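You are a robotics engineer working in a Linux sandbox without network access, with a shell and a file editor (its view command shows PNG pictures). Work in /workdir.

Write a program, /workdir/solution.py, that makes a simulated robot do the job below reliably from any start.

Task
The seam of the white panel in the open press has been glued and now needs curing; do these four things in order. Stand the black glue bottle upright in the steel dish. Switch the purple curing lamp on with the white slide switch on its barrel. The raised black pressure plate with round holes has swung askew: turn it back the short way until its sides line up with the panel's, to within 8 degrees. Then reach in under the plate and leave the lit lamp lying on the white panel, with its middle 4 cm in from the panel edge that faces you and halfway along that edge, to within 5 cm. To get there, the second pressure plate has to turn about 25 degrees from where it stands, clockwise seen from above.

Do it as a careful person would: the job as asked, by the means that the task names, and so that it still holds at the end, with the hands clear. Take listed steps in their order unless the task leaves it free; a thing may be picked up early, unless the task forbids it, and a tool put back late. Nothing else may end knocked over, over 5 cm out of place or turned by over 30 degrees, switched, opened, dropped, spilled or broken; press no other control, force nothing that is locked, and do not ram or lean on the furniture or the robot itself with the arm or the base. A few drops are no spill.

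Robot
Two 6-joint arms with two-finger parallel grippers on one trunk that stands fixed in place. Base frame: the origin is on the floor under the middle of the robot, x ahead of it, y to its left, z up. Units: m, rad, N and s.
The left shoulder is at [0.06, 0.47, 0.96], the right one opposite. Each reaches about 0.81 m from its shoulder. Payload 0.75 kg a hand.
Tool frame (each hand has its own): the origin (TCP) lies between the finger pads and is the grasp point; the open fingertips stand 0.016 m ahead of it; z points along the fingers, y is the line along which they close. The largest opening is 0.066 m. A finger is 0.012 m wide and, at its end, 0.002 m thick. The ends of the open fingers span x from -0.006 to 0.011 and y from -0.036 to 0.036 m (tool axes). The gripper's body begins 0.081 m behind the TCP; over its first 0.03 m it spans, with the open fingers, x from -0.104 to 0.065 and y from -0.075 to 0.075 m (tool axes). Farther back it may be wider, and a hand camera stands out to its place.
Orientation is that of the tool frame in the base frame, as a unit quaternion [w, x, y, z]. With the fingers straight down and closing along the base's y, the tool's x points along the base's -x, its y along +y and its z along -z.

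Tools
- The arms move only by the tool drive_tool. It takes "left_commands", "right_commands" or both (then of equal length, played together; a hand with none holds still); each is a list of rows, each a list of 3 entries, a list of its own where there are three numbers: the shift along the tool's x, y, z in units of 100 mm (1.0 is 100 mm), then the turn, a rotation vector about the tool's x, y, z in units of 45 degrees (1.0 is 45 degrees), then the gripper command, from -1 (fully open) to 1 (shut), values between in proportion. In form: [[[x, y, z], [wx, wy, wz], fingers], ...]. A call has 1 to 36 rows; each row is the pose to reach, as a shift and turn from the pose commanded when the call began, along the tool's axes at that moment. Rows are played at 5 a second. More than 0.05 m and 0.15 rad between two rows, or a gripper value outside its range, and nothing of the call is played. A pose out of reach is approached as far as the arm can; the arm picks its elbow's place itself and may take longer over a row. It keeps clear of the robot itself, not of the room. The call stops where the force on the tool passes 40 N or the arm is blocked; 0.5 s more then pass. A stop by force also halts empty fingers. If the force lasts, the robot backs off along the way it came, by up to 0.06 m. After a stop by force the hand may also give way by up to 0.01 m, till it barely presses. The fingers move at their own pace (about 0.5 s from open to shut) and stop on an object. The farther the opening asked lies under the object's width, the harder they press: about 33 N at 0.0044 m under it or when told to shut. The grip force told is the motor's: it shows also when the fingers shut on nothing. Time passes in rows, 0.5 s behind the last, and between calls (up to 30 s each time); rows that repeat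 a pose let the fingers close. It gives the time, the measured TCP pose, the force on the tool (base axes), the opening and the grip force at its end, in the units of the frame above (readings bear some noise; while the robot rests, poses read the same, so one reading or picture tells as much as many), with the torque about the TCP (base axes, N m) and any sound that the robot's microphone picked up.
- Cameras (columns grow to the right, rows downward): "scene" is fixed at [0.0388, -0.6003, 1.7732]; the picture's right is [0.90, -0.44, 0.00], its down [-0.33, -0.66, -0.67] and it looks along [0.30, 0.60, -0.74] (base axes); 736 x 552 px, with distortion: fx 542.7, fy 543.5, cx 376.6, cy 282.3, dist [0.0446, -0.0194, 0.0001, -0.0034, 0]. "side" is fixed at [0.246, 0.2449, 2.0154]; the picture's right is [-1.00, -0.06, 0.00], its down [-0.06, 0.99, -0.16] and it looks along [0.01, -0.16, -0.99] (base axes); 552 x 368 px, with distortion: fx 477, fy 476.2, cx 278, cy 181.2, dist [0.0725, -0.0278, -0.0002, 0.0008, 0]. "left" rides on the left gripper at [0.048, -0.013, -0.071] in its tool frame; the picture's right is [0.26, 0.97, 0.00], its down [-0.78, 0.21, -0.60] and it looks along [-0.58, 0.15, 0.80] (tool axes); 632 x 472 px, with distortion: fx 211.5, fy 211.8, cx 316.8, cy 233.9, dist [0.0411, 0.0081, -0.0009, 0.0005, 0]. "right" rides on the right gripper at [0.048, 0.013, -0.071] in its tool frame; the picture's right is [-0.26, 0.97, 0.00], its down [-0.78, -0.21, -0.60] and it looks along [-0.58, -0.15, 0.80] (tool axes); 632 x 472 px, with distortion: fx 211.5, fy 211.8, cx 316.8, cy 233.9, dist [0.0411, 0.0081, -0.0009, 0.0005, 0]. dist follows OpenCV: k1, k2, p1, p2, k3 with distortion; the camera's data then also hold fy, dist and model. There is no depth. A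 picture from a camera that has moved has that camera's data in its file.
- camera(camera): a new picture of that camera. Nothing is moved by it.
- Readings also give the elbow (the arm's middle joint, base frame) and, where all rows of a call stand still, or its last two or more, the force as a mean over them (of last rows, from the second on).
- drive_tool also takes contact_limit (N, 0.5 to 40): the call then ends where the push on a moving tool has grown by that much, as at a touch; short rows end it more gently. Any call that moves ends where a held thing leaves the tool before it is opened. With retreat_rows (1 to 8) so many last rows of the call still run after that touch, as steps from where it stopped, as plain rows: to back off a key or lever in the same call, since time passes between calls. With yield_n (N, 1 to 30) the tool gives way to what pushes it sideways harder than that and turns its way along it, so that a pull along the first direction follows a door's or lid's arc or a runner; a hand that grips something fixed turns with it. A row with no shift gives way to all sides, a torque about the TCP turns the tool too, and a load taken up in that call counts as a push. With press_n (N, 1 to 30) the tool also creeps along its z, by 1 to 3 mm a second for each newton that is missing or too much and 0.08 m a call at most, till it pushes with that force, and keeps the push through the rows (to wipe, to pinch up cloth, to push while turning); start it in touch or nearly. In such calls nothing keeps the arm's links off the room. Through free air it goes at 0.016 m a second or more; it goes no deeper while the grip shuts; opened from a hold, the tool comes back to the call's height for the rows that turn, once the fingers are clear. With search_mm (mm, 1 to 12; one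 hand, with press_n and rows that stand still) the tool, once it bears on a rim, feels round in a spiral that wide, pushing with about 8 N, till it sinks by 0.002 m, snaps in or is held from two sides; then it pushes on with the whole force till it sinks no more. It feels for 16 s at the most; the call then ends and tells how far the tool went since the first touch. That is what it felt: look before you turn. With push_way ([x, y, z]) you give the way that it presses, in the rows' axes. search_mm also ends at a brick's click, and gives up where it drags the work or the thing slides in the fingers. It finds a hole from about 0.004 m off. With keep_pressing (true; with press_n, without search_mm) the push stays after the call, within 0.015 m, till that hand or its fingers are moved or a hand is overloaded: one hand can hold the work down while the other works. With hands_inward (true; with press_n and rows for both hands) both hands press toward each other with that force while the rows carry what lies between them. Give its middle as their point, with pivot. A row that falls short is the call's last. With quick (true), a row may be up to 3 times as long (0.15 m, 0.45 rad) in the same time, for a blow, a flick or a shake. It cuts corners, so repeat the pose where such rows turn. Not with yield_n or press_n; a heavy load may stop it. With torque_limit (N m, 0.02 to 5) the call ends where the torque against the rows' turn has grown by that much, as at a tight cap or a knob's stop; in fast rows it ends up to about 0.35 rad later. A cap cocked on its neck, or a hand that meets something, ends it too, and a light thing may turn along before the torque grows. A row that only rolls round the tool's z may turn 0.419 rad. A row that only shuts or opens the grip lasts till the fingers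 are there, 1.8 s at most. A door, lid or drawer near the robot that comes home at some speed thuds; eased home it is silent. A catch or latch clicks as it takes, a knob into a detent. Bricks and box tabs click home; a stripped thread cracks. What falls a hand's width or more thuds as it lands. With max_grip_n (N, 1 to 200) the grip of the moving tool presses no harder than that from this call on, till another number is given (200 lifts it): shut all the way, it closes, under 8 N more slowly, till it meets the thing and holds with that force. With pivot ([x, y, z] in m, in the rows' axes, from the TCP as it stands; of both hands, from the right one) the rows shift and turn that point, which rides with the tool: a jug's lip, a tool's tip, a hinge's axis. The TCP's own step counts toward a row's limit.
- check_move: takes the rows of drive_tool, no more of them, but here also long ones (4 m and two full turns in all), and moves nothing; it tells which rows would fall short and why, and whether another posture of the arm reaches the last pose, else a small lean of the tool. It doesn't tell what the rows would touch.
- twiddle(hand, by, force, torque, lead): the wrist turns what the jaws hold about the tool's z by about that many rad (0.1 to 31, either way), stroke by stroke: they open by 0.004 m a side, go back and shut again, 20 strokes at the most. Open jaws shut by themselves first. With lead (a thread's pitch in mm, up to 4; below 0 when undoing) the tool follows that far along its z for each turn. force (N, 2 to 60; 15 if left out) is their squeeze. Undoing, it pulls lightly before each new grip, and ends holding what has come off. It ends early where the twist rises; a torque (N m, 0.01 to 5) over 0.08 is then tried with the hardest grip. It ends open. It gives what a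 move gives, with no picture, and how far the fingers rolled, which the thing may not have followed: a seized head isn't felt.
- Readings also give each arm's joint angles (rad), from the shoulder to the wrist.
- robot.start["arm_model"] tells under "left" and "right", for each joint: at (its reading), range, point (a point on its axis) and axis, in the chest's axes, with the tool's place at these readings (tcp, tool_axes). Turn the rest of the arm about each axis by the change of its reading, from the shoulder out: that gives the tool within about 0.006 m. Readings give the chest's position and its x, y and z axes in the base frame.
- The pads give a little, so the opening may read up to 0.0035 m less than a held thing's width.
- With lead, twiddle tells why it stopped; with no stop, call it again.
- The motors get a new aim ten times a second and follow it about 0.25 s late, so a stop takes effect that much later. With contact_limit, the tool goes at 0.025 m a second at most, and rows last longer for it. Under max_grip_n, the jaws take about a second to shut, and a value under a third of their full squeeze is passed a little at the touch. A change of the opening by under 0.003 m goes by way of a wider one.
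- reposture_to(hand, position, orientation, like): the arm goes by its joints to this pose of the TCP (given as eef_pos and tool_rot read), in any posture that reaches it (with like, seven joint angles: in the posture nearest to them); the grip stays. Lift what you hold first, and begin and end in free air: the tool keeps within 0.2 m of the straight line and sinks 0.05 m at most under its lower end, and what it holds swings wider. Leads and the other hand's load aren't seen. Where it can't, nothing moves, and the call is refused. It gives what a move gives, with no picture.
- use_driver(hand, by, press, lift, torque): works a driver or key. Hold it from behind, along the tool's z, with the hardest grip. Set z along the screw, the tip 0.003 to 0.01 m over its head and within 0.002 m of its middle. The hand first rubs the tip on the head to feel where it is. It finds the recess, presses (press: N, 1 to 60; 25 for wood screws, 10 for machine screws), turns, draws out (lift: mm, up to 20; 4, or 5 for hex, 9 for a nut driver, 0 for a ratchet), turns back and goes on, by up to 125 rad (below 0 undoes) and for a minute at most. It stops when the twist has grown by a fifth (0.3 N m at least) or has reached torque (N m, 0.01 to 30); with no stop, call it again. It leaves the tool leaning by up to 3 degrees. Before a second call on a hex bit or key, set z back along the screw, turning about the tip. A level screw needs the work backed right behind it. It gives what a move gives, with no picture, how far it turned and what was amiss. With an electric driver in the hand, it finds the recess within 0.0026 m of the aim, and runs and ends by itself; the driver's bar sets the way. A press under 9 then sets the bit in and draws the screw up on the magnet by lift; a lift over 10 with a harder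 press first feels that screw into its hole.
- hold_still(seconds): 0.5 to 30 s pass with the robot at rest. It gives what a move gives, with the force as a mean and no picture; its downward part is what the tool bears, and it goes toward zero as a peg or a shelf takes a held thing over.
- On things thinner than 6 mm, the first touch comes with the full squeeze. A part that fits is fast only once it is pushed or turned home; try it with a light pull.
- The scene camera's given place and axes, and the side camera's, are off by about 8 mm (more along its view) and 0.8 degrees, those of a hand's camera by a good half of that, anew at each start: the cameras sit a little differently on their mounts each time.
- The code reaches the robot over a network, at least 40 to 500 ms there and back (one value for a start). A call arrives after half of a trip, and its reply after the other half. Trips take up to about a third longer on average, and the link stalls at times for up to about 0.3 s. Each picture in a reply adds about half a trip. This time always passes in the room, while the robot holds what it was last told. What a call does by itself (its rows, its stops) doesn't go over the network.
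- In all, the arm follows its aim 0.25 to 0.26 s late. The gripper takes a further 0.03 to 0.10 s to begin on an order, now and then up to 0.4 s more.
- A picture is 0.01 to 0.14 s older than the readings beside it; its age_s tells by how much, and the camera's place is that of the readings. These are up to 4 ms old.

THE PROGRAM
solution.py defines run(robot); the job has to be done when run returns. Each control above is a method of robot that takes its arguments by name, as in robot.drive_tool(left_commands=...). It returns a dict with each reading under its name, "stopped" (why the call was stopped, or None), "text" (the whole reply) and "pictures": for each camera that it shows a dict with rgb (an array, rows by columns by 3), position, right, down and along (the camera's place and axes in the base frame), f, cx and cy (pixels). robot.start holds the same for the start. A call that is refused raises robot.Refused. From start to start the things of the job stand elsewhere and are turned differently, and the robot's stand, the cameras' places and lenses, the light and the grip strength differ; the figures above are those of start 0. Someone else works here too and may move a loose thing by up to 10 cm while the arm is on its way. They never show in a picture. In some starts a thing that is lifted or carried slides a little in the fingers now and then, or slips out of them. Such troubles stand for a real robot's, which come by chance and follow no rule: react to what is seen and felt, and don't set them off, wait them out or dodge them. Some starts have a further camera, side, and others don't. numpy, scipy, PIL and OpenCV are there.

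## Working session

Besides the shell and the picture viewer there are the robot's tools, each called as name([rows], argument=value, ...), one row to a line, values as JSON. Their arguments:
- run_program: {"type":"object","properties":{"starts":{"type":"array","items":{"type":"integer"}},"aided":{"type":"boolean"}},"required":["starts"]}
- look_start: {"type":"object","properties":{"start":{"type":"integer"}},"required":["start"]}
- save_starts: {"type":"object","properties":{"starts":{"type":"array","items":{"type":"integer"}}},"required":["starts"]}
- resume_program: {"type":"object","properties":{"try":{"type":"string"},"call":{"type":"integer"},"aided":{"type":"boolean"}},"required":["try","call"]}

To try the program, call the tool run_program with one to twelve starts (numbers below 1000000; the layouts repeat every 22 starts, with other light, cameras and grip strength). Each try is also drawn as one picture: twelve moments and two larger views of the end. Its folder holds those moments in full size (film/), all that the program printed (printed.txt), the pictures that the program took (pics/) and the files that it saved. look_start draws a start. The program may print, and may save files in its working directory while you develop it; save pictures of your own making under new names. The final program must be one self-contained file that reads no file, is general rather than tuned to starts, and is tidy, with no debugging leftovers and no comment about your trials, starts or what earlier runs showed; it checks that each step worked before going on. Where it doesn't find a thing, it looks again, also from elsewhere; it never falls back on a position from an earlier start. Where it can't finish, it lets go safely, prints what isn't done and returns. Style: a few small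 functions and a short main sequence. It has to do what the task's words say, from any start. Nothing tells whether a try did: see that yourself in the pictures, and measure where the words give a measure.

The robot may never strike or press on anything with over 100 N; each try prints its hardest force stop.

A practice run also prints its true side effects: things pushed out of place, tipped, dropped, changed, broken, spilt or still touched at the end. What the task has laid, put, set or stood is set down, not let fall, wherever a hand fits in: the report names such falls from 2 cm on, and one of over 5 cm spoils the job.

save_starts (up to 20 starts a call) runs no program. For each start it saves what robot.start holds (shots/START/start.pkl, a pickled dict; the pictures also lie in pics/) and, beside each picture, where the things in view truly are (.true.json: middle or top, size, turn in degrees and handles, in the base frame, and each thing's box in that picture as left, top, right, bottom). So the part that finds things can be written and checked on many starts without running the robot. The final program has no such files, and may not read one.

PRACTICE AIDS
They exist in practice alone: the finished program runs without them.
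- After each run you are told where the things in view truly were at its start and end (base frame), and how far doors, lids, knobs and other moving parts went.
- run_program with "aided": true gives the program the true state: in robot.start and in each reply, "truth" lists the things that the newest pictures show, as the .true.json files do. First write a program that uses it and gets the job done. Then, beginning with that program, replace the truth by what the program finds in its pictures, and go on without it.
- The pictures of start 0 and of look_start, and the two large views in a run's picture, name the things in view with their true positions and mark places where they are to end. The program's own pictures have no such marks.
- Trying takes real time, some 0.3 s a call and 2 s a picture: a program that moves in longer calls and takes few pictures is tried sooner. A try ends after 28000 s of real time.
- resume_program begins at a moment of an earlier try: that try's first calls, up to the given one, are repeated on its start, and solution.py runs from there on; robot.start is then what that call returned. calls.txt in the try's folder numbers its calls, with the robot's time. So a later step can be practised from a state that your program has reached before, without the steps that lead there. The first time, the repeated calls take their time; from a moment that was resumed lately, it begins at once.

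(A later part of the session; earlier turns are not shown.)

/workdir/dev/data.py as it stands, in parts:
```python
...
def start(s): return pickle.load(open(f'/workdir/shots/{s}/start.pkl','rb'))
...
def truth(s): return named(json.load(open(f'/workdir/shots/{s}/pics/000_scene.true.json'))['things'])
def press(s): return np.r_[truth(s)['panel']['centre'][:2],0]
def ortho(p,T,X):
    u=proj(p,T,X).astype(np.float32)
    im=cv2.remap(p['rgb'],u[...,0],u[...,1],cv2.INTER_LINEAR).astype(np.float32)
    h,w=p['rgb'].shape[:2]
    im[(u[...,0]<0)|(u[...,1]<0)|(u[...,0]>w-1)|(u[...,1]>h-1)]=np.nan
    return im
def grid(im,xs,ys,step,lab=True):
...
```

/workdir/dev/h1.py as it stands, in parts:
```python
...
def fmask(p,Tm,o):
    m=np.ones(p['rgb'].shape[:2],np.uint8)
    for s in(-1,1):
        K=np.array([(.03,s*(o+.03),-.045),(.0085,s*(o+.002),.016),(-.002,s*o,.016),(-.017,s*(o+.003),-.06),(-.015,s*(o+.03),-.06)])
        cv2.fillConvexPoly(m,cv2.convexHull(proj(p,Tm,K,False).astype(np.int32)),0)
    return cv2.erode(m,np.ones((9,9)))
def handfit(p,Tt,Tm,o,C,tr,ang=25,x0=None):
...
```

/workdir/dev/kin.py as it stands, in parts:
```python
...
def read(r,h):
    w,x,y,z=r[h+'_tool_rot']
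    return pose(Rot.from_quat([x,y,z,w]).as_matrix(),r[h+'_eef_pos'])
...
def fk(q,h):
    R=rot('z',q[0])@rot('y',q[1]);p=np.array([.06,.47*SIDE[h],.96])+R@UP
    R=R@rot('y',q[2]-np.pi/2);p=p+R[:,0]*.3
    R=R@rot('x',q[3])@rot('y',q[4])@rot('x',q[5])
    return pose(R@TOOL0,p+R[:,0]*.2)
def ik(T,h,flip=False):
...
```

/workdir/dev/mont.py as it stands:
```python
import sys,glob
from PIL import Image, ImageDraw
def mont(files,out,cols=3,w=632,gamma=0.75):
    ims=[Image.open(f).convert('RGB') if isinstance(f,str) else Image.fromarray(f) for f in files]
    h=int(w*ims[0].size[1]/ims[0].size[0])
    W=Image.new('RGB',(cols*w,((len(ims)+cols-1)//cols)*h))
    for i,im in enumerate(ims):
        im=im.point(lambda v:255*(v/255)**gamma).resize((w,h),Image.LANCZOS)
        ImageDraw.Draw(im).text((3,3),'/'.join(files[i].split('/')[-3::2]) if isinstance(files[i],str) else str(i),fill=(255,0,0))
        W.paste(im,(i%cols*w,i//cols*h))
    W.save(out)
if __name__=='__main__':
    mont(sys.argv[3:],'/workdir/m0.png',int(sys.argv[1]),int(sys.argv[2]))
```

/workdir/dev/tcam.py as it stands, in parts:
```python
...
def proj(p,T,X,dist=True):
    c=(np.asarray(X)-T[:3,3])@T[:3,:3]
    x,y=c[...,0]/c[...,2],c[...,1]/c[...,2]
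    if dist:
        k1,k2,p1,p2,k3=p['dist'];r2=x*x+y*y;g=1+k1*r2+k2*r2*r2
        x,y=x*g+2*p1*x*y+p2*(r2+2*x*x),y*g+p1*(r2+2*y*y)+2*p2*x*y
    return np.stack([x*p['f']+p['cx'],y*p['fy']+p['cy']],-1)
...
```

run_program(starts=[0,2,9], aided=true)

```text
start 0: the program ran to its end; ended at 192 s after 80 calls; force stops 0; side effects: none; picture: runs/004_start0/film.png
truly, at the start (base frame, m): glue bottle middle [0.302, 0.158, 0.861], turned -55.0 degrees; kitting dish middle [0.42, 0.308, 0.821], turned 135.0 degrees; curing lamp switch middle [0.314, -0.14, 0.83], slid to 0.0 (shut 0.0, open 0.008); second pressure plate middle [0.504, -0.007, 1.109], turned to 25.0 degrees (shut 0.0, open 360.0); curing lamp middle [0.322, -0.14, 0.813], turned 178.0 degrees; finished cover panel middle [0.504, -0.007, 0.981], turned 0.0 degrees; second full-turn button middle [0.532, 0.469, 1.223], slid to -0.0 (shut 0.0, open 0.004); second speed switch middle [0.54, 0.554, 1.227], turned to 90.0 degrees (shut 0.0, open 90.0); lid middle [0.302, 0.158, 0.918], turned -55.0 degrees; second front lifting shoe middle [0.504, -0.147, 0.968], slid to -0.0 (shut 0.0, open 0.022); second back lifting shoe middle [0.504, 0.133, 0.968], slid to -0.0 (shut 0.0, open 0.022)
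truly, at the end (base frame, m): glue bottle middle [0.302, 0.158, 0.861], turned -55.0 degrees; kitting dish middle [0.42, 0.308, 0.821], turned 135.0 degrees; curing lamp switch middle [0.314, -0.14, 0.83], slid to 0.0 (shut 0.0, open 0.008); second pressure plate middle [0.504, -0.007, 1.109], turned to 25.0 degrees (shut 0.0, open 360.0); curing lamp middle [0.322, -0.14, 0.813], turned 178.0 degrees; finished cover panel middle [0.504, -0.007, 0.981], turned 0.0 degrees; lid middle [0.302, 0.158, 0.918], turned -55.0 degrees; second left lifting shoe middle [0.364, -0.007, 0.968], slid to -0.0 (shut 0.0, open 0.022); second front lifting shoe middle [0.504, -0.147, 0.968], slid to -0.0 (shut 0.0, open 0.022); second back lifting shoe middle [0.504, 0.133, 0.968], slid to -0.0 (shut 0.0, open 0.022); second press ram middle [0.502, -0.007, 1.217], slid to 0.11 (shut -0.008, open 0.11); second turntable middle [0.504, -0.007, 0.944], turned to 0.0 degrees (shut 0.0, open 360.0); second full-turn button middle [0.532, 0.469, 1.223], slid to -0.0 (shut 0.0, open 0.004)
truly, parts that move: curing lamp switch slides from 0 (shut) to 8 (open) mm: 0 at the start, 0 to 0 on the way, 0 at the end; second pressure plate turns from 0 (shut) to 360 (open) degrees: 25 at the start, 25 to 25 on the way, 25 at the end; second full-turn button slides from 0 (shut) to 4 (open) mm: -0 at the start, -0 to -0 on the way, -0 at the end; second speed switch turns from 0 (shut) to 90 (open) degrees: 90 at the start, 90 to 90 on the way, 90 at the end; second front lifting shoe slides from 0 (shut) to 22 (open) mm: -0 at the start, -0 to -0 on the way, -0 at the end; second back lifting shoe slides from 0 (shut) to 22 (open) mm: -0 at the start, -0 to -0 on the way, -0 at the end; second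 left lifting shoe slides from 0 (shut) to 22 (open) mm: -0 at the start, -0 to -0 on the way, -0 at the end; second press ram slides from -8 (shut) to 110 (open) mm: 110 at the start, 110 to 110 on the way, 110 at the end
] None
left [-0.002  0.003  0.012  0.012 -0.003  0.   ] [-1.35 -0.07  1.75  0.32  1.15 -0.82] None
left [0.002 0.008 0.007 0.006 0.    0.005] [-1.46  0.3   1.35  0.49  1.27 -1.2 ] None
left [-0.008  0.022 -0.008  0.029  0.009 -0.018] [-0.89 -0.47  2.35 -0.14  0.66  0.24] None
left [ 0.001  0.002  0.007  0.008  0.    -0.009] [-1.24 -0.07  1.73  0.07  1.14  0.49] None
left [-0.006  0.028 -0.008  0.011  0.012 -0.005] [-1.15 -0.37  2.13  0.18  0.88 -0.88] None
left [-0.003  0.002  0.01   0.012  0.003 -0.004] [-1.43 -0.04  1.74  0.49  1.22 -2.77] None
left [-0.     0.034 -0.001  0.004  0.007 -0.007] [-1.6  -0.1   1.91  1.    1.18  1.73] None
left [-0.004  0.034 -0.002  0.005  0.016 -0.004] [-1.51 -0.15  2.29  1.46  0.86  1.27] None
left [ 0.003  0.031 -0.008  0.009  0.002 -0.003] [-1.46 -0.34  2.62  1.71  0.87  1.11] None
left [ 0.002  0.004  0.016  0.019  0.002 -0.009] [-1.51  0.19  1.75  1.07  0.9   1.74] None
left [-0.005  0.032  0.01   0.014 -0.001 -0.007] [-1.43 -0.04  1.74  0.49  1.22 -2.77] None
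left [-0.015  0.023 -0.003  0.019 -0.004 -0.02 ] [-1.14 -0.49  1.92  0.09  1.46 -0.35] None
right [ 0.007  0.01   0.    -0.009  0.     0.006] [ 0.91 -0.69  1.96 -0.01  1.69  0.04] None
right [ 0.001 -0.003  0.013 -0.006  0.007 -0.   ] [ 1.11 -0.53  1.95 -0.08  1.47  0.32] None
right [ 0.001 -0.003 -0.001 -0.008  0.011  0.004] [ 1.17 -0.52  2.18 -0.18  0.98  0.35] None
right [-0.004  0.001  0.012 -0.002 -0.002 -0.011] [ 1.34 -0.11  1.8  -0.31  1.14  0.81] None
right [-0.001  0.002  0.018 -0.006 -0.006 -0.006] [ 1.45  0.26  1.42 -0.49  1.25  1.21] None
right [ 0.005  0.018 -0.008 -0.023  0.009  0.016] [ 0.85 -0.51  2.38  0.18  0.68 -0.3 ] None
right [-0.001 -0.002  0.017 -0.013 -0.007  0.007] [ 1.22 -0.12  1.78 -0.07  1.14 -0.5 ] None
right [ 0.006  0.028 -0.007 -0.009  0.007  0.004] [ 1.12 -0.41  2.17 -0.16  0.88  0.84] None
right [ 0.002  0.001  0.012 -0.006 -0.     0.007] [ 1.42 -0.08  1.79 -0.49  1.21  2.77] None
right [-0.001  0.028  0.001 -0.003  0.007  0.007] [ 1.6  -0.14  1.95 -1.    1.18 -1.72] None
right [ 0.003  0.032 -0.007 -0.002  0.01  -0.002] [ 1.5  -0.2   2.33 -1.46  0.86 -1.27] None
right [-0.003  0.024 -0.002 -0.005  0.004  0.002] [ 1.45 -0.4   2.66 -1.7   0.86 -1.12] None
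right [ 0.    -0.002  0.02  -0.016  0.001  0.01 ] [ 1.51  0.15  1.81 -1.08  0.89 -1.72] None
right [ 0.006  0.031  0.007 -0.011  0.003 -0.006] [ 1.42 -0.08  1.79 -0.49  1.21  2.77] None
right [ 0.01   0.019 -0.004 -0.013 -0.002  0.012] [ 1.11 -0.53  1.95 -0.08  1.47  0.32] None

start 2: the program ran to its end; ended at 194 s after 79 calls; force stops 0; side effects: none; picture: runs/004_start2/film.png
truly, at the start (base frame, m): glue bottle middle [0.383, 0.091, 0.861], turned 29.0 degrees; kitting dish middle [0.36, 0.246, 0.821], turned 152.0 degrees; curing lamp switch middle [0.307, -0.053, 0.83], slid to 0.0 (shut 0.0, open 0.008); second pressure plate middle [0.504, -0.057, 1.109], turned to 25.0 degrees (shut 0.0, open 360.0); curing lamp middle [0.304, -0.046, 0.813], turned -67.0 degrees; finished cover panel middle [0.504, -0.057, 0.981], turned 0.0 degrees; second full-turn button middle [0.532, 0.419, 1.223], slid to -0.0 (shut 0.0, open 0.004); second speed switch middle [0.54, 0.504, 1.227], turned to 90.0 degrees (shut 0.0, open 90.0); second front lifting shoe middle [0.504, -0.197, 0.968], slid to -0.0 (shut 0.0, open 0.022); lid middle [0.383, 0.091, 0.918], turned 29.0 degrees; second back lifting shoe middle [0.504, 0.083, 0.968], slid to -0.0 (shut 0.0, open 0.022)
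truly, at the end (base frame, m): glue bottle middle [0.383, 0.091, 0.861], turned 29.0 degrees; kitting dish middle [0.36, 0.246, 0.821], turned 152.0 degrees; curing lamp switch middle [0.307, -0.053, 0.83], slid to 0.0 (shut 0.0, open 0.008); second pressure plate middle [0.504, -0.057, 1.109], turned to 25.0 degrees (shut 0.0, open 360.0); curing lamp middle [0.304, -0.046, 0.813], turned -67.0 degrees; finished cover panel middle [0.504, -0.057, 0.981], turned 0.0 degrees; lid middle [0.383, 0.091, 0.918], turned 29.0 degrees; second left lifting shoe middle [0.364, -0.057, 0.968], slid to -0.0 (shut 0.0, open 0.022); second front lifting shoe middle [0.504, -0.197, 0.968], slid to -0.0 (shut 0.0, open 0.022); second back lifting shoe middle [0.504, 0.083, 0.968], slid to -0.0 (shut 0.0, open 0.022); second press ram middle [0.502, -0.057, 1.217], slid to 0.11 (shut -0.008, open 0.11); second turntable middle [0.504, -0.057, 0.944], turned to 0.0 degrees (shut 0.0, open 360.0); second full-turn button middle [0.532, 0.419, 1.223], slid to -0.0 (shut 0.0, open 0.004)
truly, parts that move: curing lamp switch slides from 0 (shut) to 8 (open) mm: 0 at the start, 0 to 0 on the way, 0 at the end; second pressure plate turns from 0 (shut) to 360 (open) degrees: 25 at the start, 25 to 25 on the way, 25 at the end; second full-turn button slides from 0 (shut) to 4 (open) mm: -0 at the start, -0 to -0 on the way, -0 at the end; second speed switch turns from 0 (shut) to 90 (open) degrees: 90 at the start, 90 to 90 on the way, 90 at the end; second front lifting shoe slides from 0 (shut) to 22 (open) mm: -0 at the start, -0 to -0 on the way, -0 at the end; second back lifting shoe slides from 0 (shut) to 22 (open) mm: -0 at the start, -0 to -0 on the way, -0 at the end; second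 left lifting shoe slides from 0 (shut) to 22 (open) mm: -0 at the start, -0 to -0 on the way, -0 at the end; second press ram slides from -8 (shut) to 110 (open) mm: 110 at the start, 110 to 110 on the way, 110 at the end

left [-0.003 -0.002  0.014  0.009 -0.004 -0.002] [-1.38  0.09  1.55  0.32  1.19 -0.84] None
left [-0.    -0.001  0.016  0.003 -0.003  0.003] [-1.47  0.5   1.05  0.48  1.37 -1.16] None
left [-0.008  0.022 -0.004  0.021  0.005 -0.018] [-1.02 -0.33  2.24 -0.02  0.62  0.04] None
left [-0.002 -0.004  0.014  0.01  -0.003 -0.012] [-1.28  0.08  1.54  0.09  1.18  0.45] None
left [-0.006  0.026 -0.001  0.008  0.003  0.002] [-1.22 -0.21  1.99  0.22  0.88 -0.97] None
left [-0.001 -0.001  0.01   0.006 -0.002 -0.   ] [-1.44  0.13  1.53  0.49  1.26 -2.76] None
left [ 0.001  0.034  0.001  0.007  0.001 -0.013] [-1.6   0.06  1.72  0.99  1.19  1.76] None
left [ 0.     0.031 -0.005  0.002  0.006  0.002] [-1.52  0.    2.11  1.43  0.87  1.3 ] None
left [-0.002  0.027 -0.006  0.001 -0.     0.005] [-1.48 -0.17  2.46  1.7   0.89  1.09] None
left [ 0.001 -0.002  0.018  0.016 -0.003 -0.007] [-1.52  0.35  1.52  1.02  0.94  1.82] None
left [-0.005  0.034  0.001  0.006 -0.002  0.002] [-1.44  0.13  1.53  0.49  1.26 -2.76] None
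left [-0.01   0.02  -0.     0.011 -0.006 -0.01 ] [-1.22 -0.34  1.81  0.11  1.43 -0.44] None
right [ 0.005  0.008 -0.002 -0.012  0.004  0.006] [ 0.91 -0.69  1.96 -0.01  1.69  0.04] None
right [ 0.01  -0.006 -0.005 -0.007  0.005 -0.001] [ 0.97 -0.67  2.04 -0.05  1.52  0.18] None
right [ 0.009  0.001 -0.004 -0.017  0.01   0.01 ] [ 1.04 -0.68  2.28 -0.1   1.03  0.2 ] None
right [ 0.007 -0.006  0.017 -0.014 -0.     0.005] [ 1.3  -0.27  1.96 -0.3   1.13  0.77] None
right [ 0.001 -0.001  0.018 -0.003 -0.004 -0.   ] [ 1.44  0.09  1.65 -0.5   1.19  1.23] None
right [ 0.007  0.012 -0.005 -0.017  0.003  0.009] [ 0.64 -0.65  2.46  0.33  0.79 -0.58] None
right [ 0.004 -0.005  0.016 -0.013 -0.007  0.007] [ 1.16 -0.27  1.93 -0.04  1.13 -0.57] None
right [ 0.011  0.015 -0.    -0.021  0.002  0.011] [ 1.   -0.57  2.28 -0.08  0.91  0.69] None
right [ 0.003 -0.002  0.017 -0.01  -0.004  0.004] [ 1.39 -0.24  1.95 -0.48  1.19  2.74] None
right [ 0.002  0.022  0.001 -0.005  0.004  0.004] [ 1.61 -0.31  2.11 -1.    1.19 -1.73] None
right [ 0.005  0.02   0.001 -0.004  0.015 -0.004] [ 1.49 -0.37  2.49 -1.45  0.85 -1.29] None
right [-0.005  0.014 -0.001 -0.013 -0.003  0.004] [ 1.39 -0.62  2.8  -1.66  0.81 -1.24] None
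right [-0.     0.001  0.016 -0.019  0.002  0.011] [ 1.5  -0.    2.   -1.12  0.86 -1.68] None
right [ 0.007  0.023  0.014 -0.013 -0.002 -0.003] [ 1.39 -0.24  1.95 -0.48  1.19  2.74] None
right [ 0.015  0.011 -0.002 -0.014 -0.004  0.01 ] [ 0.97 -0.67  2.04 -0.05  1.52  0.18] None

start 9: the program ran to its end; ended at 217 s after 84 calls; force stops 0; side effects: none; picture: runs/004_start9/film.png
truly, at the start (base frame, m): glue bottle middle [0.25, 0.035, 0.861], turned 86.0 degrees; kitting dish middle [0.354, 0.173, 0.821], turned -103.0 degrees; curing lamp switch middle [0.332, -0.181, 0.83], slid to 0.0 (shut 0.0, open 0.008); second pressure plate middle [0.504, -0.207, 1.109], turned to 25.0 degrees (shut 0.0, open 360.0); curing lamp middle [0.324, -0.18, 0.813], turned -6.0 degrees; finished cover panel middle [0.504, -0.207, 0.981], turned 0.0 degrees; second zero button middle [0.532, 0.439, 1.223], slid to -0.0 (shut 0.0, open 0.004); second speed switch middle [0.54, 0.354, 1.227], turned to 90.0 degrees (shut 0.0, open 90.0); second front lifting shoe middle [0.504, -0.347, 0.968], slid to -0.0 (shut 0.0, open 0.022); second full-turn button middle [0.532, 0.269, 1.223], slid to -0.0 (shut 0.0, open 0.004); second left lifting shoe middle [0.364, -0.207, 0.968], slid to -0.0 (shut 0.0, open 0.022); second press ram middle [0.502, -0.207, 1.217], slid to 0.11 (shut -0.008, open 0.11); second turntable middle [0.504, -0.207, 0.944], turned to 0.0 degrees (shut 0.0, open 360.0)
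truly, at the end (base frame, m): glue bottle middle [0.25, 0.035, 0.861], turned 86.0 degrees; kitting dish middle [0.354, 0.173, 0.821], turned -103.0 degrees; curing lamp switch middle [0.332, -0.181, 0.83], slid to 0.0 (shut 0.0, open 0.008); second pressure plate middle [0.504, -0.207, 1.109], turned to 25.0 degrees (shut 0.0, open 360.0); curing lamp middle [0.324, -0.18, 0.813], turned -6.0 degrees; finished cover panel middle [0.504, -0.207, 0.981], turned 0.0 degrees; lid middle [0.25, 0.035, 0.918], turned 86.0 degrees; second left lifting shoe middle [0.364, -0.207, 0.968], slid to -0.0 (shut 0.0, open 0.022); second back lifting shoe middle [0.504, -0.067, 0.968], slid to -0.0 (shut 0.0, open 0.022); second front lifting shoe middle [0.504, -0.347, 0.968], slid to -0.0 (shut 0.0, open 0.022); second press ram middle [0.502, -0.207, 1.217], slid to 0.11 (shut -0.008, open 0.11); second turntable middle [0.504, -0.207, 0.944], turned to 0.0 degrees (shut 0.0, open 360.0); second full-turn button middle [0.532, 0.269, 1.223], slid to -0.0 (shut 0.0, open 0.004)
truly, parts that move: curing lamp switch slides from 0 (shut) to 8 (open) mm: 0 at the start, 0 to 0 on the way, 0 at the end; second pressure plate turns from 0 (shut) to 360 (open) degrees: 25 at the start, 25 to 25 on the way, 25 at the end; second zero button slides from 0 (shut) to 4 (open) mm: -0 at the start, -0 to -0 on the way, -0 at the end; second speed switch turns from 0 (shut) to 90 (open) degrees: 90 at the start, 90 to 90 on the way, 90 at the end; second front lifting shoe slides from 0 (shut) to 22 (open) mm: -0 at the start, -0 to -0 on the way, -0 at the end; second full-turn button slides from 0 (shut) to 4 (open) mm: -0 at the start, -0 to -0 on the way, -0 at the end; second left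 lifting shoe slides from 0 (shut) to 22 (open) mm: -0 at the start, -0 to -0 on the way, -0 at the end; second press ram slides from -8 (shut) to 110 (open) mm: 110 at the start, 110 to 110 on the way, 110 at the end
  0.022  0.008  0.005 -0.003] [-1.35  0.15  1.27  0.14  1.5  -0.56] None
left [-0.003  0.006 -0.009  0.008  0.013 -0.004] [-1.37  0.17  1.48  0.28  1.04 -0.59] None
left [-0.001  0.02  -0.013  0.007  0.014  0.011] [-1.43  0.75  0.5   0.31  1.58 -0.77] None
skip None
left [-0.009  0.03  -0.004  0.021  0.011 -0.016] [-1.23  0.11  1.76  0.17  0.68 -0.28] None
left [ 0.001  0.     0.024  0.013 -0.011 -0.006] [-1.36  0.73  0.52  0.11  1.56  0.4 ] None
left [-0.008  0.04  -0.01   0.01   0.014 -0.002] [-1.34  0.26  1.42  0.27  1.   -1.08] None
left [ 0.001  0.011  0.006  0.005 -0.003  0.01 ] [-1.48  0.88  0.28  0.47  1.72 -2.57] None
left [ 0.002  0.044  0.001 -0.001  0.003 -0.002] [-1.59  0.62  0.87  0.92  1.35  2.01] None
left [-0.002  0.043 -0.006 -0.005  0.007  0.007] [-1.53  0.45  1.46  1.27  0.93  1.55] None
left [-0.002  0.033 -0.004  0.004  0.003  0.   ] [-1.52  0.26  1.9   1.57  0.91  1.26] None
skip None
left [-0.006  0.039 -0.05   0.014  0.023  0.019] [-1.48  0.88  0.28  0.47  1.72 -2.57] None
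left [-0.009  0.036 -0.006  0.013  0.009 -0.003] [-1.35  0.15  1.27  0.14  1.5  -0.56] None
right [ 0.012  0.011 -0.007 -0.01   0.009  0.013] [ 0.91 -0.69  1.96 -0.01  1.69  0.04] None
right [ 0.007  0.003 -0.003 -0.006 -0.008  0.002] [-0.26 -0.88  2.12  0.23  1.76 -0.99] None
right [-0.006  0.001 -0.006 -0.007  0.008  0.005] [-0.17 -0.98  2.39  0.45  1.45 -1.03] None
right [-0.001 -0.006  0.012 -0.004  0.004 -0.004] [ 0.99 -0.76  2.29 -0.17  1.21  0.41] None
right [-0.005 -0.005  0.009  0.001  0.01  -0.009] [ 1.36 -0.39  2.16 -0.49  1.13  1.16] None
right [ 0.014  0.008 -0.006 -0.009 -0.01   0.013] [-0.42 -0.73  2.5   0.62  1.35 -1.6 ] None
right [-0.    -0.006  0.012 -0.005 -0.001 -0.   ] [ 0.76 -0.7   2.24  0.1   1.27 -1.  ] None
right [ 0.009  0.004 -0.002 -0.01  -0.001 -0.003] [ 0.06 -0.91  2.44  0.39  1.25 -0.34] None
right [ 0.008 -0.008  0.013 -0.007 -0.     0.005] [ 1.2  -0.75  2.31 -0.41  1.25  2.49] None
right [ 0.013  0.011 -0.    -0.01   0.011  0.017] [ 1.66 -0.88  2.46 -0.95  1.36 -1.89] None
right [ 0.007  0.008 -0.005 -0.002  0.011  0.001] [ 1.26 -1.11  2.82 -1.08  0.76 -1.93] None
right [ 1.647  0.066 -0.102 -1.722 -0.499 -2.317] [-0.97 -1.19  2.96  1.24  1.43  1.24] None
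right [-0.838 -0.767  0.465  1.211 -0.383 -0.971] [ 1.45 -0.51  2.48 -1.09  0.83 -1.75] None
right [-2.12  -0.223  0.474  1.078  0.295 -2.59 ] [ 1.2  -0.75  2.31 -0.41  1.25  2.49] None
right [-0.724  0.579  0.144  0.125 -0.252 -1.202] [-0.26 -0.88  2.12  0.23  1.76 -0.99] None
```

```bash
cd /workdir
cd dev; cat > h2.py <<'E'
from h1 import *
from kin import *
import sys
F,MT=pickle.load(open('fing.pkl','rb'))
res={}
for s in (0,2,9):
    st,L=pickle.load(open(f'../runs/004_start{s}/log.pkl','rb'))
    for h in('left','right'):
        V=[]
        for hh,T,r,c in L:
            if hh!=h: continue
            p=c['pictures'][h];Tt=read(r,h)
            q,x,P,H=handfit(p,Tt,MT[s,h],.033,press(s),truth(s))
            for k in list(p):
                if isinstance(k,tuple): del p[k]
            V.append((ik(Tt,h),Tt,x,H,q,p))
        res[s,h]=V
pickle.dump(res,open('h2.pkl','wb'))
E
time python3 h2.py
cat > h3.py <<'E'
from vis import *
from kin import *
res=pickle.load(open('h2.pkl','rb'))
def lg(D): return np.r_[D[:3,3],Rot.from_matrix(D[:3,:3]).as_rotvec()]
for (s,h),V in res.items():
    V=[v for v in V if v[4]>50]
    def f(d): return np.array([lg(np.linalg.inv(v[1]@dT(v[2]))@fk(v[0]+d,h))/([.003]*3+[.01]*3) for v in V]).ravel()
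    o=least_squares(f,np.zeros(6),loss='cauchy')
    print(s,h,np.degrees(o.x).round(1))
    E=f(o.x).reshape(-1,6)*([3]*3+[.573]*3)
    if s<9:
      for v,e in zip(V,E): print('  ',round(v[4]),(v[2]*([1000]*3+[57.3]*3)).round(1),e.round(1),v[0].round(1))
    else: print(np.median(abs(E),0).round(1))
E
python3 h3.py
```

```text
0 left [ 1.5  0.4 -0.1 -1.2  2.   1.6]
   141 [-1.   2.8  0.6 -0.4  3.1  0.4] [ 6.2  1.3  1.6  0.5 -0.5 -0.4] [-1.2 -0.5  1.9  0.1  1.5 -0.4]
   137 [ 5.   7.6  4.4 -0.4  2.8 -0.5] [ 1.3 -0.9 -1.8 -0.2 -0.2  0.1] [-1.2 -0.5  2.1  0.2  1.  -0.4]
   136 [ 4.1 10.   5.7 -1.7  2.3 -0.1] [-1.4  0.2 -1.   0.2  0.1 -0. ] [-1.3 -0.1  1.8  0.3  1.1 -0.8]
   134 [-0.3 10.3  7.9 -2.7  1.9 -0.1] [-0.9  1.5 -0.1  0.3  0.1  0.2] [-1.5  0.3  1.4  0.5  1.3 -1.2]
   184 [ 6.3  5.   1.1  1.   1.9 -0.9] [ 0.8 -1.1  0.1 -0.5  0.2  0.3] [-0.9 -0.5  2.3 -0.1  0.7  0.2]
   64 [ 7.6  1.4 -0.7  1.7  2.2  0.4] [ 1.6  0.8  3.6  0.  -0.4 -0.7] [-1.2 -0.1  1.7  0.1  1.1  0.5]
   119 [ 1.7 10.3  3.5 -1.6  2.1 -0.5] [ 0.  -0.7 -0.8 -0.1 -0.2  0.1] [-1.2 -0.3  2.1  0.2  0.9 -0.9]
   54 [-12.   -0.4  -0.5  -1.4  -2.1   0.2] [ 1.5  0.6  6.4 -0.6 -0.3 -0.2] [-1.4 -0.   1.7  0.5  1.2 -2.8]
   90 [ -3.7 -13.3   8.3   2.8  -2.    0.4] [ 0.6  1.  -0.6  0.3  0.2  0.1] [-1.6 -0.1  1.9  1.   1.2  1.7]
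   77 [ -1.1 -17.8   9.6   3.1  -0.7   0.2] [-0.1  2.3 -3.4  0.5  0.1  0.2] [-1.5 -0.1  2.3  1.5  0.9  1.3]
   107 [ -0.7 -17.5   8.5   3.2  -0.5   0.3] [-0.4  2.7 -4.4  0.4  0.1  0.2] [-1.5 -0.3  2.6  1.7  0.9  1.1]
   51 [-12.8   0.8  -0.2  -1.1  -2.   -0. ] [ 2.2 -0.6  6.2 -0.9 -0.4  0.1] [-1.4 -0.   1.7  0.5  1.2 -2.8]
   146 [ 3.6  6.2  3.1 -0.2  2.9  0.5] [ 1.6 -1.7 -1.1  0.2 -0.3 -0.5] [-1.2 -0.5  1.9  0.1  1.5 -0.4]
0 right [ 2.6  0.8 -0.2 -7.6 -0.7  1.6]
   153 [-12.5  -8.4   2.1   6.8  -3.1  -2.3] [ 1.7 -3.7 -1.5 -0.5  0.3  0.5] [ 1.1 -0.5  2.  -0.1  1.5  0.3]
   143 [-7.5 -0.9  1.6  5.1 -2.9 -4.8] [-1.7 -4.3 -0.3 -0.7  0.2 -0.2] [ 1.2 -0.5  2.2 -0.2  1.   0.4]
   127 [-12.    1.6  -0.    3.4  -5.5  -4.5] [ 1.   1.1 -1.4 -0.1  0.3  0.3] [ 1.3 -0.1  1.8 -0.3  1.1  0.8]
   120 [-8.4 10.4 -8.   1.  -7.  -3.9] [ 1.3 -0.4  2.3 -0.2  0.1  0.5] [ 1.5  0.3  1.4 -0.5  1.2  1.2]
   124 [ 0.4  1.5  4.1  4.   1.1 -6.1] [-0.1 -4.9 -0.3 -0.7 -0.2 -0.4] [ 0.9 -0.5  2.4  0.2  0.7 -0.3]
   74 [-6.7 -9.6 -0.4  4.8  2.9 -4.4] [ 4.1  2.5  2.6  0.8 -0.5  0.3] [ 1.2 -0.1  1.8 -0.1  1.1 -0.5]
   117 [-5.   6.6 -0.6  2.9 -4.3 -5.5] [-2.5 -4.9  2.4 -0.5  0.3 -0.1] [ 1.1 -0.4  2.2 -0.2  0.9  0.8]
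   81 [17.3 -5.6  0.6  2.   6.1 -2.5] [  1.1 -10.4 -10.7  -0.2   1.2  -0.7] [ 1.6 -0.1  2.  -1.   1.2 -1.7]
   74 [ 15.8  -6.4 -13.9   4.3   4.5  -4.7] [ -2.3 -19.6   6.8   0.4   0.8  -0.2] [ 1.5 -0.2  2.3 -1.5  0.9 -1.3]
   54 [ 14.6  -5.8 -11.2   4.6   4.2  -4.2] [  0.9 -20.8   6.8   1.    0.7  -0.4] [ 1.4 -0.4  2.7 -1.7  0.9 -1.1]
   161 [-12.5  -8.8   2.3   6.6  -3.2  -2.3] [ 1.5 -2.8 -1.8 -0.3  0.3  0.4] [ 1.1 -0.5  1.9 -0.1  1.5  0.3]
2 left [ 1.   0.1 -0.1 -1.   0.8 -1. ]
   134 [-3.4  4.8 -4.1  0.7  1.3 -2.1] [ 4.8 -1.8  4.5 -0.3 -0.3 -0.1] [-1.2 -0.3  1.8  0.1  1.4 -0.4]
   168 [ 2.1  4.4  2.4 -0.4  0.8 -2.3] [-0.6  0.2 -1.7  0.2  0.2 -0.2] [-1.3 -0.3  2.   0.2  1.  -0.5]
   160 [ 1.   5.7  2.5 -0.4  0.8 -2.4] [-1.6  0.1 -0.6  0.   0.4  0. ] [-1.4  0.1  1.6  0.3  1.2 -0.8]
   142 [-1.   5.   4.  -0.9  0.6 -2.4] [-1.9  1.3 -0.   0.1  0.5  0.2] [-1.5  0.5  1.1  0.5  1.4 -1.2]
   185 [ 3.3  3.1 -0.6  0.4  0.9 -2.8] [-1.4  1.1  0.6 -0.4 -0.2  0.1] [-1.  -0.3  2.2 -0.   0.6  0. ]
   76 [ 5.3  2.9  2.1  1.1  0.3 -2.2] [-0.9  0.3 -1.6 -0.3  0.2 -0.2] [-1.3  0.1  1.6  0.1  1.2  0.4]
   121 [-0.4  5.8  2.  -0.4  0.5 -2.5] [-0.9 -0.6 -1.2 -0.2  0.3 -0.1] [-1.2 -0.2  2.   0.2  0.9 -1. ]
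   72 [-6.7 -3.3  2.5 -1.1 -1.2 -2.1] [ 0.8  1.6  0.6  0.   0.3 -0.1] [-1.4  0.1  1.5  0.5  1.3 -2.8]
   88 [ 2.8 -7.2  5.   1.5 -1.7 -1.9] [-3.5 -0.1  0.3 -0.1  0.5 -0.1] [-1.6  0.1  1.7  1.   1.2  1.7]
   83 [-0.5 -8.2  6.5  1.4 -0.6 -2.2] [ 0.4 -1.1 -2.   0.4  0.   0. ] [-1.5  0.   2.1  1.4  0.9  1.3]
   123 [-0.7 -9.2  5.4  1.7 -0.4 -2.2] [ 0.   0.  -2.   0.2 -0.1  0.1] [-1.5 -0.1  2.5  1.7  0.9  1.1]
   69 [-8.3 -5.7  0.6 -1.5 -0.6 -2.5] [ 2.3  4.1  2.6  0.4 -0.2  0.2] [-1.4  0.2  1.5  0.5  1.3 -2.8]
   145 [-5.2  5.  -5.1  0.6  1.8 -2.2] [ 6.5 -1.7  5.6 -0.3 -0.7  0.1] [-1.2 -0.3  1.8  0.1  1.4 -0.4]
2 right [-0.5  0.6 -0.3 -1.6  1.1 -2.6]
   162 [-0.9 -9.4  3.8  2.2  1.1 -2.6] [ 1.5  1.7 -3.2 -0.2  0.   0.5] [ 1.  -0.7  2.  -0.1  1.5  0.2]
   147 [ 0.5 -5.6  4.3  1.8  0.9 -3. ] [ 0.8 -2.  -2.9  0.   0.1  0. ] [ 1.1 -0.7  2.3 -0.1  1.   0.2]
   148 [-3.5 -9.4  2.4  2.4  0.  -3.1] [ 0.3  1.8  0.1 -0.2  0.   0.3] [ 1.3 -0.3  2.  -0.3  1.1  0.8]
   116 [-4.7 -6.5 -0.7  2.  -0.7 -3. ] [-1.1  0.5  4.7  0.1 -0.2  0.1] [ 1.4  0.1  1.7 -0.5  1.2  1.2]
   137 [ 1.5  2.3  3.9  0.6  2.  -2.7] [ 3.8 -6.6 -2.8 -0.  -0.2 -0.5] [ 0.6 -0.6  2.5  0.3  0.8 -0.6]
   73 [  5.  -10.5  -8.5  -0.8   2.6  -3. ] [ 0.8  4.9 10.7  1.4 -0.5  0.2] [ 1.2 -0.3  1.9 -0.1  1.1 -0.6]
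   107 [-0.6 -5.2  0.7  2.   0.5 -2.7] [-1.7 -2.1  0.9  0.  -0.4 -0.4] [ 1.  -0.6  2.3 -0.1  0.9  0.7]
   125 [ 6.   7.6  5.8 -0.7  1.3 -3. ] [-0.5 -2.9 -2.8 -1.1 -0.2 -0.1] [ 1.6 -0.3  2.1 -1.   1.2 -1.7]
   88 [ 6.9  8.2  4.6 -0.   1.1 -3.4] [-1.6 -4.9 -1.8 -1.3  0.1 -0.2] [ 1.5 -0.3  2.5 -1.5  0.9 -1.3]
   123 [ 4.7  5.7  5.9  0.2  1.2 -3.6] [ 0.6 -2.4 -4.  -1.4 -0.1 -0.2] [ 1.4 -0.6  2.8 -1.7  0.8 -1.2]
   55 [ 7.9  6.4 -1.1 -1.   0.5 -3.5] [-4.2 -1.1  5.2 -0.7  0.3 -0.1] [ 1.5 -0.   2.  -1.1  0.9 -1.7]
   162 [-0.8 -8.9  3.8  2.2  1.1 -2.6] [ 1.3  1.1 -3.1 -0.3 -0.   0.4] [ 1.  -0.7  2.  -0.1  1.5  0.2]
9 left [-0.2 -0.1  0.2  0.3 -1.  -1. ]
[1.3 1.6 1.2 0.4 0.3 0.1]
9 right [-0.4  0.1 -0.2  0.8  0.1  0.6]
[0.9 1.8 1.4 0.2 0.1 0.1]
real	0m45.128s
user	1m6.506s
sys	0m6.181s
```

```bash
cd /workdir/dev; cat > o2.py <<'E'
from vis import *
res=pickle.load(open('h2.pkl','rb'));F,MT=pickle.load(open('fing.pkl','rb'));M,CT=pickle.load(open('ba.pkl','rb'))
from h1 import fmask
V=[(v[5],v[1]@dT(v[2])@MT[s,h],press(s),fmask(v[5],MT[s,h],.033)) for (s,h),W in res.items() for v in W if v[4]>80]
def med(X,V,q=50):
    A=[]
    for p,T,C,m in V:
        pp=dict(p);pp['rgb']=np.dstack([p['rgb'],m*255 if m is not None else p['rgb'][...,0]*0+255])
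        im=ortho(pp,T,X+C);d=X+C-T[:3,3];bad=(d@T[:3,2])/np.linalg.norm(d,axis=-1)<.45
        g=im[...,:3].mean(-1);g[bad|(im[...,3]<200)]=np.nan;A.append(g/np.percentile(p['rgb'],90)*220)
    im=np.nan_to_num(np.nanpercentile(np.array(A),q,axis=0)).clip(0,255)
    return np.dstack([255*(im/255)**.6]*3).astype(np.uint8)
if __name__=='__main__':
    xs,ys=np.arange(.25,-.2,-.00125),np.arange(.48,-.48,-.00125)
    a=grid(med(np.stack(np.broadcast_arrays(xs[:,None],ys[None],.8),-1),V,75),xs,ys,.05)
    zs=np.arange(1.25,.8,-.00125)
    b=grid(med(np.stack(np.broadcast_arrays(-.16,ys[None],zs[:,None]),-1),V),zs,ys,.05)
    p,T,C,m=V[4];c=cv2.resize(p['rgb'][::-1,::-1][60:330,100:500],(768,520))
    W=res[2,'right'];d=cv2.resize(W[4][5]['rgb'][::-1,::-1][160:430,100:500],(768,520))
    g=lambda im:(255*(im/255)**.6).astype(np.uint8)
    cv2.imwrite('../m0.png',np.vstack([np.hstack([a,b]),np.hstack([g(cv2.resize(res[9,'left'][3][5]['rgb'][::-1,::-1][100:370,100:500],(768,520))),g(d)])])[...,::-1])
E
python3 o2.py 2>&1 | grep -v Warn | tail -3
```

```text
  return fnb._ureduce(a,
```

View /workdir/m0.png

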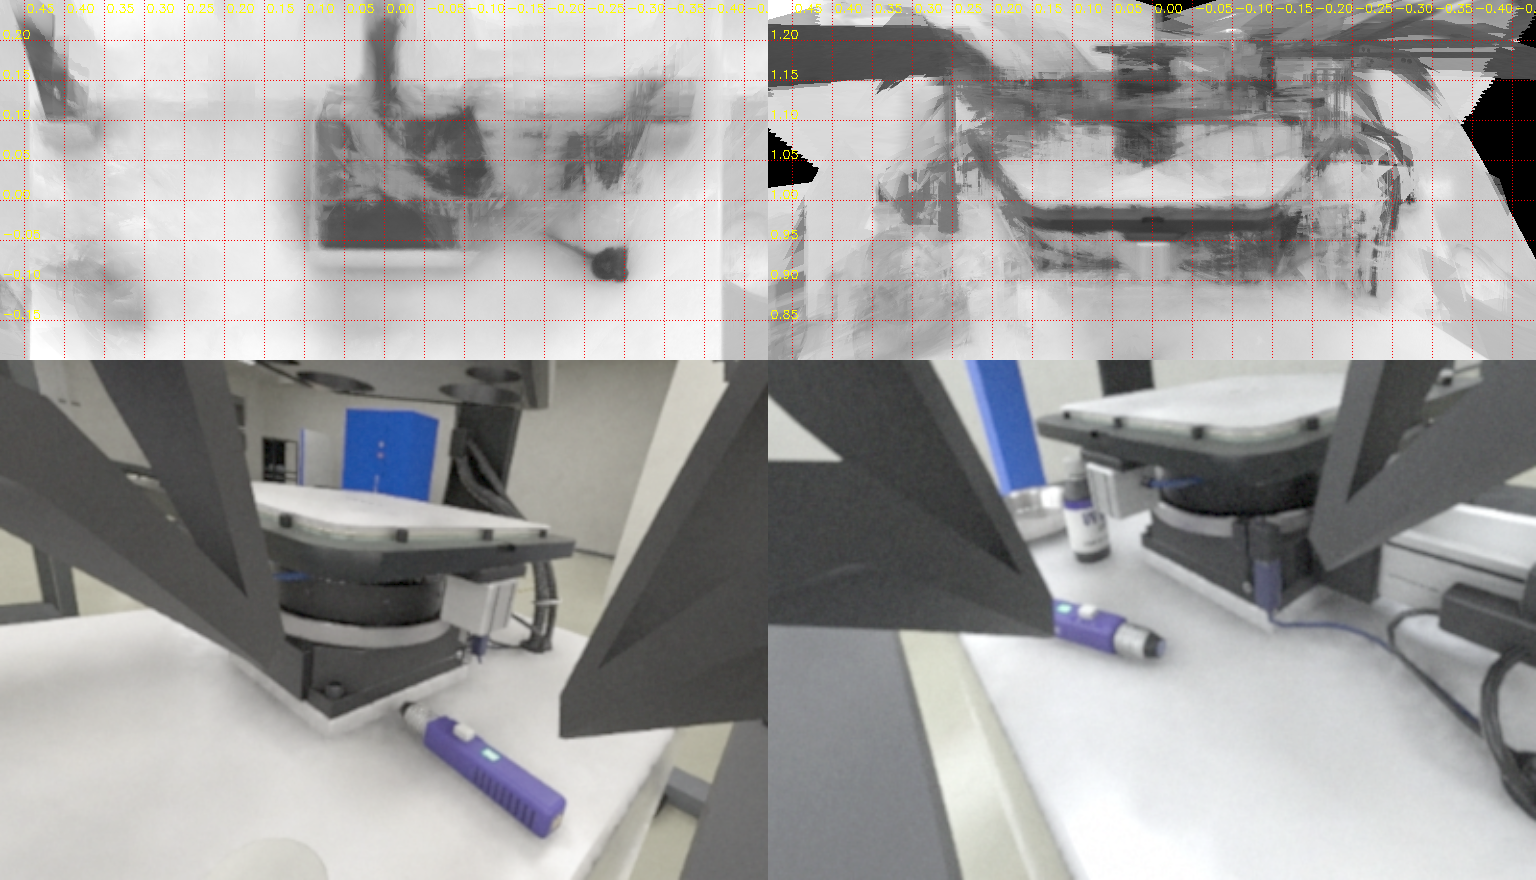

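```bash
cd /workdir/dev; cat > bx.py <<'E'
from vis import *
from mont import mont
import sys
B=[(-.083,.09,-.09,.09,.8,.813),(-.078,.085,-.085,.085,.813,.86),(-.158,-.115,-.022,.022,.897,.95),(-.022,.022,.115,.158,.897,.95),(-.022,.022,-.158,-.115,.897,.95),
(-.05,.05,-.31,-.09,.82,.89),(-.1,-.06,-.31,-.26,.8,.9),(-.08,.0,-.36,-.28,.88,1.0),(-.02,.1,-.41,-.33,.97,1.1),
(.09,.19,.37,.42,.8,1.2),(.09,.19,-.42,-.37,.8,1.2),(.07,.2,-.43,.43,1.2,1.22),(-.06,.2,-.1,.1,1.24,1.58),(-.045,.045,-.045,.045,1.118,1.24),
(-.13,-.07,.47,.53,.6,1.25),(-.17,.06,.36,.64,1.15,1.38)]
def wire(im,p,T,C,B,sc):
    for b in B:
        K=np.array([[x,y,z] for x in b[:2] for y in b[2:4] for z in b[4:]])+C
        if (((K-T[:3,3])@T[:3,2])/np.linalg.norm(K-T[:3,3],axis=1)).min()<.4: continue
        u=(proj(p,T,K)*sc).round().astype(int)
        for i in range(8):
            for j in(1,2,4):
                if not i&j: cv2.line(im,tuple(u[i].tolist()),tuple(u[i|j].tolist()),(255,60,0),1,cv2.LINE_AA)
    return im
if __name__=='__main__':
    M,CT=pickle.load(open('ba.pkl','rb'));ims=[]
    for s,c in((9,'scene'),(14,'scene'),(38,'scene'),(15,'scene')):
        p=start(s)['pictures'][c];im=cv2.resize((255*(p['rgb']/255)**.6).astype(np.uint8),None,fx=1.25,fy=1.25,interpolation=cv2.INTER_CUBIC)
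        ims.append(wire(im,p,CT[s,c],press(s),B,1.25))
    mont(ims,'../m0.png',2,920,1)
E
python3 bx.py
```

```text
(no output)
```

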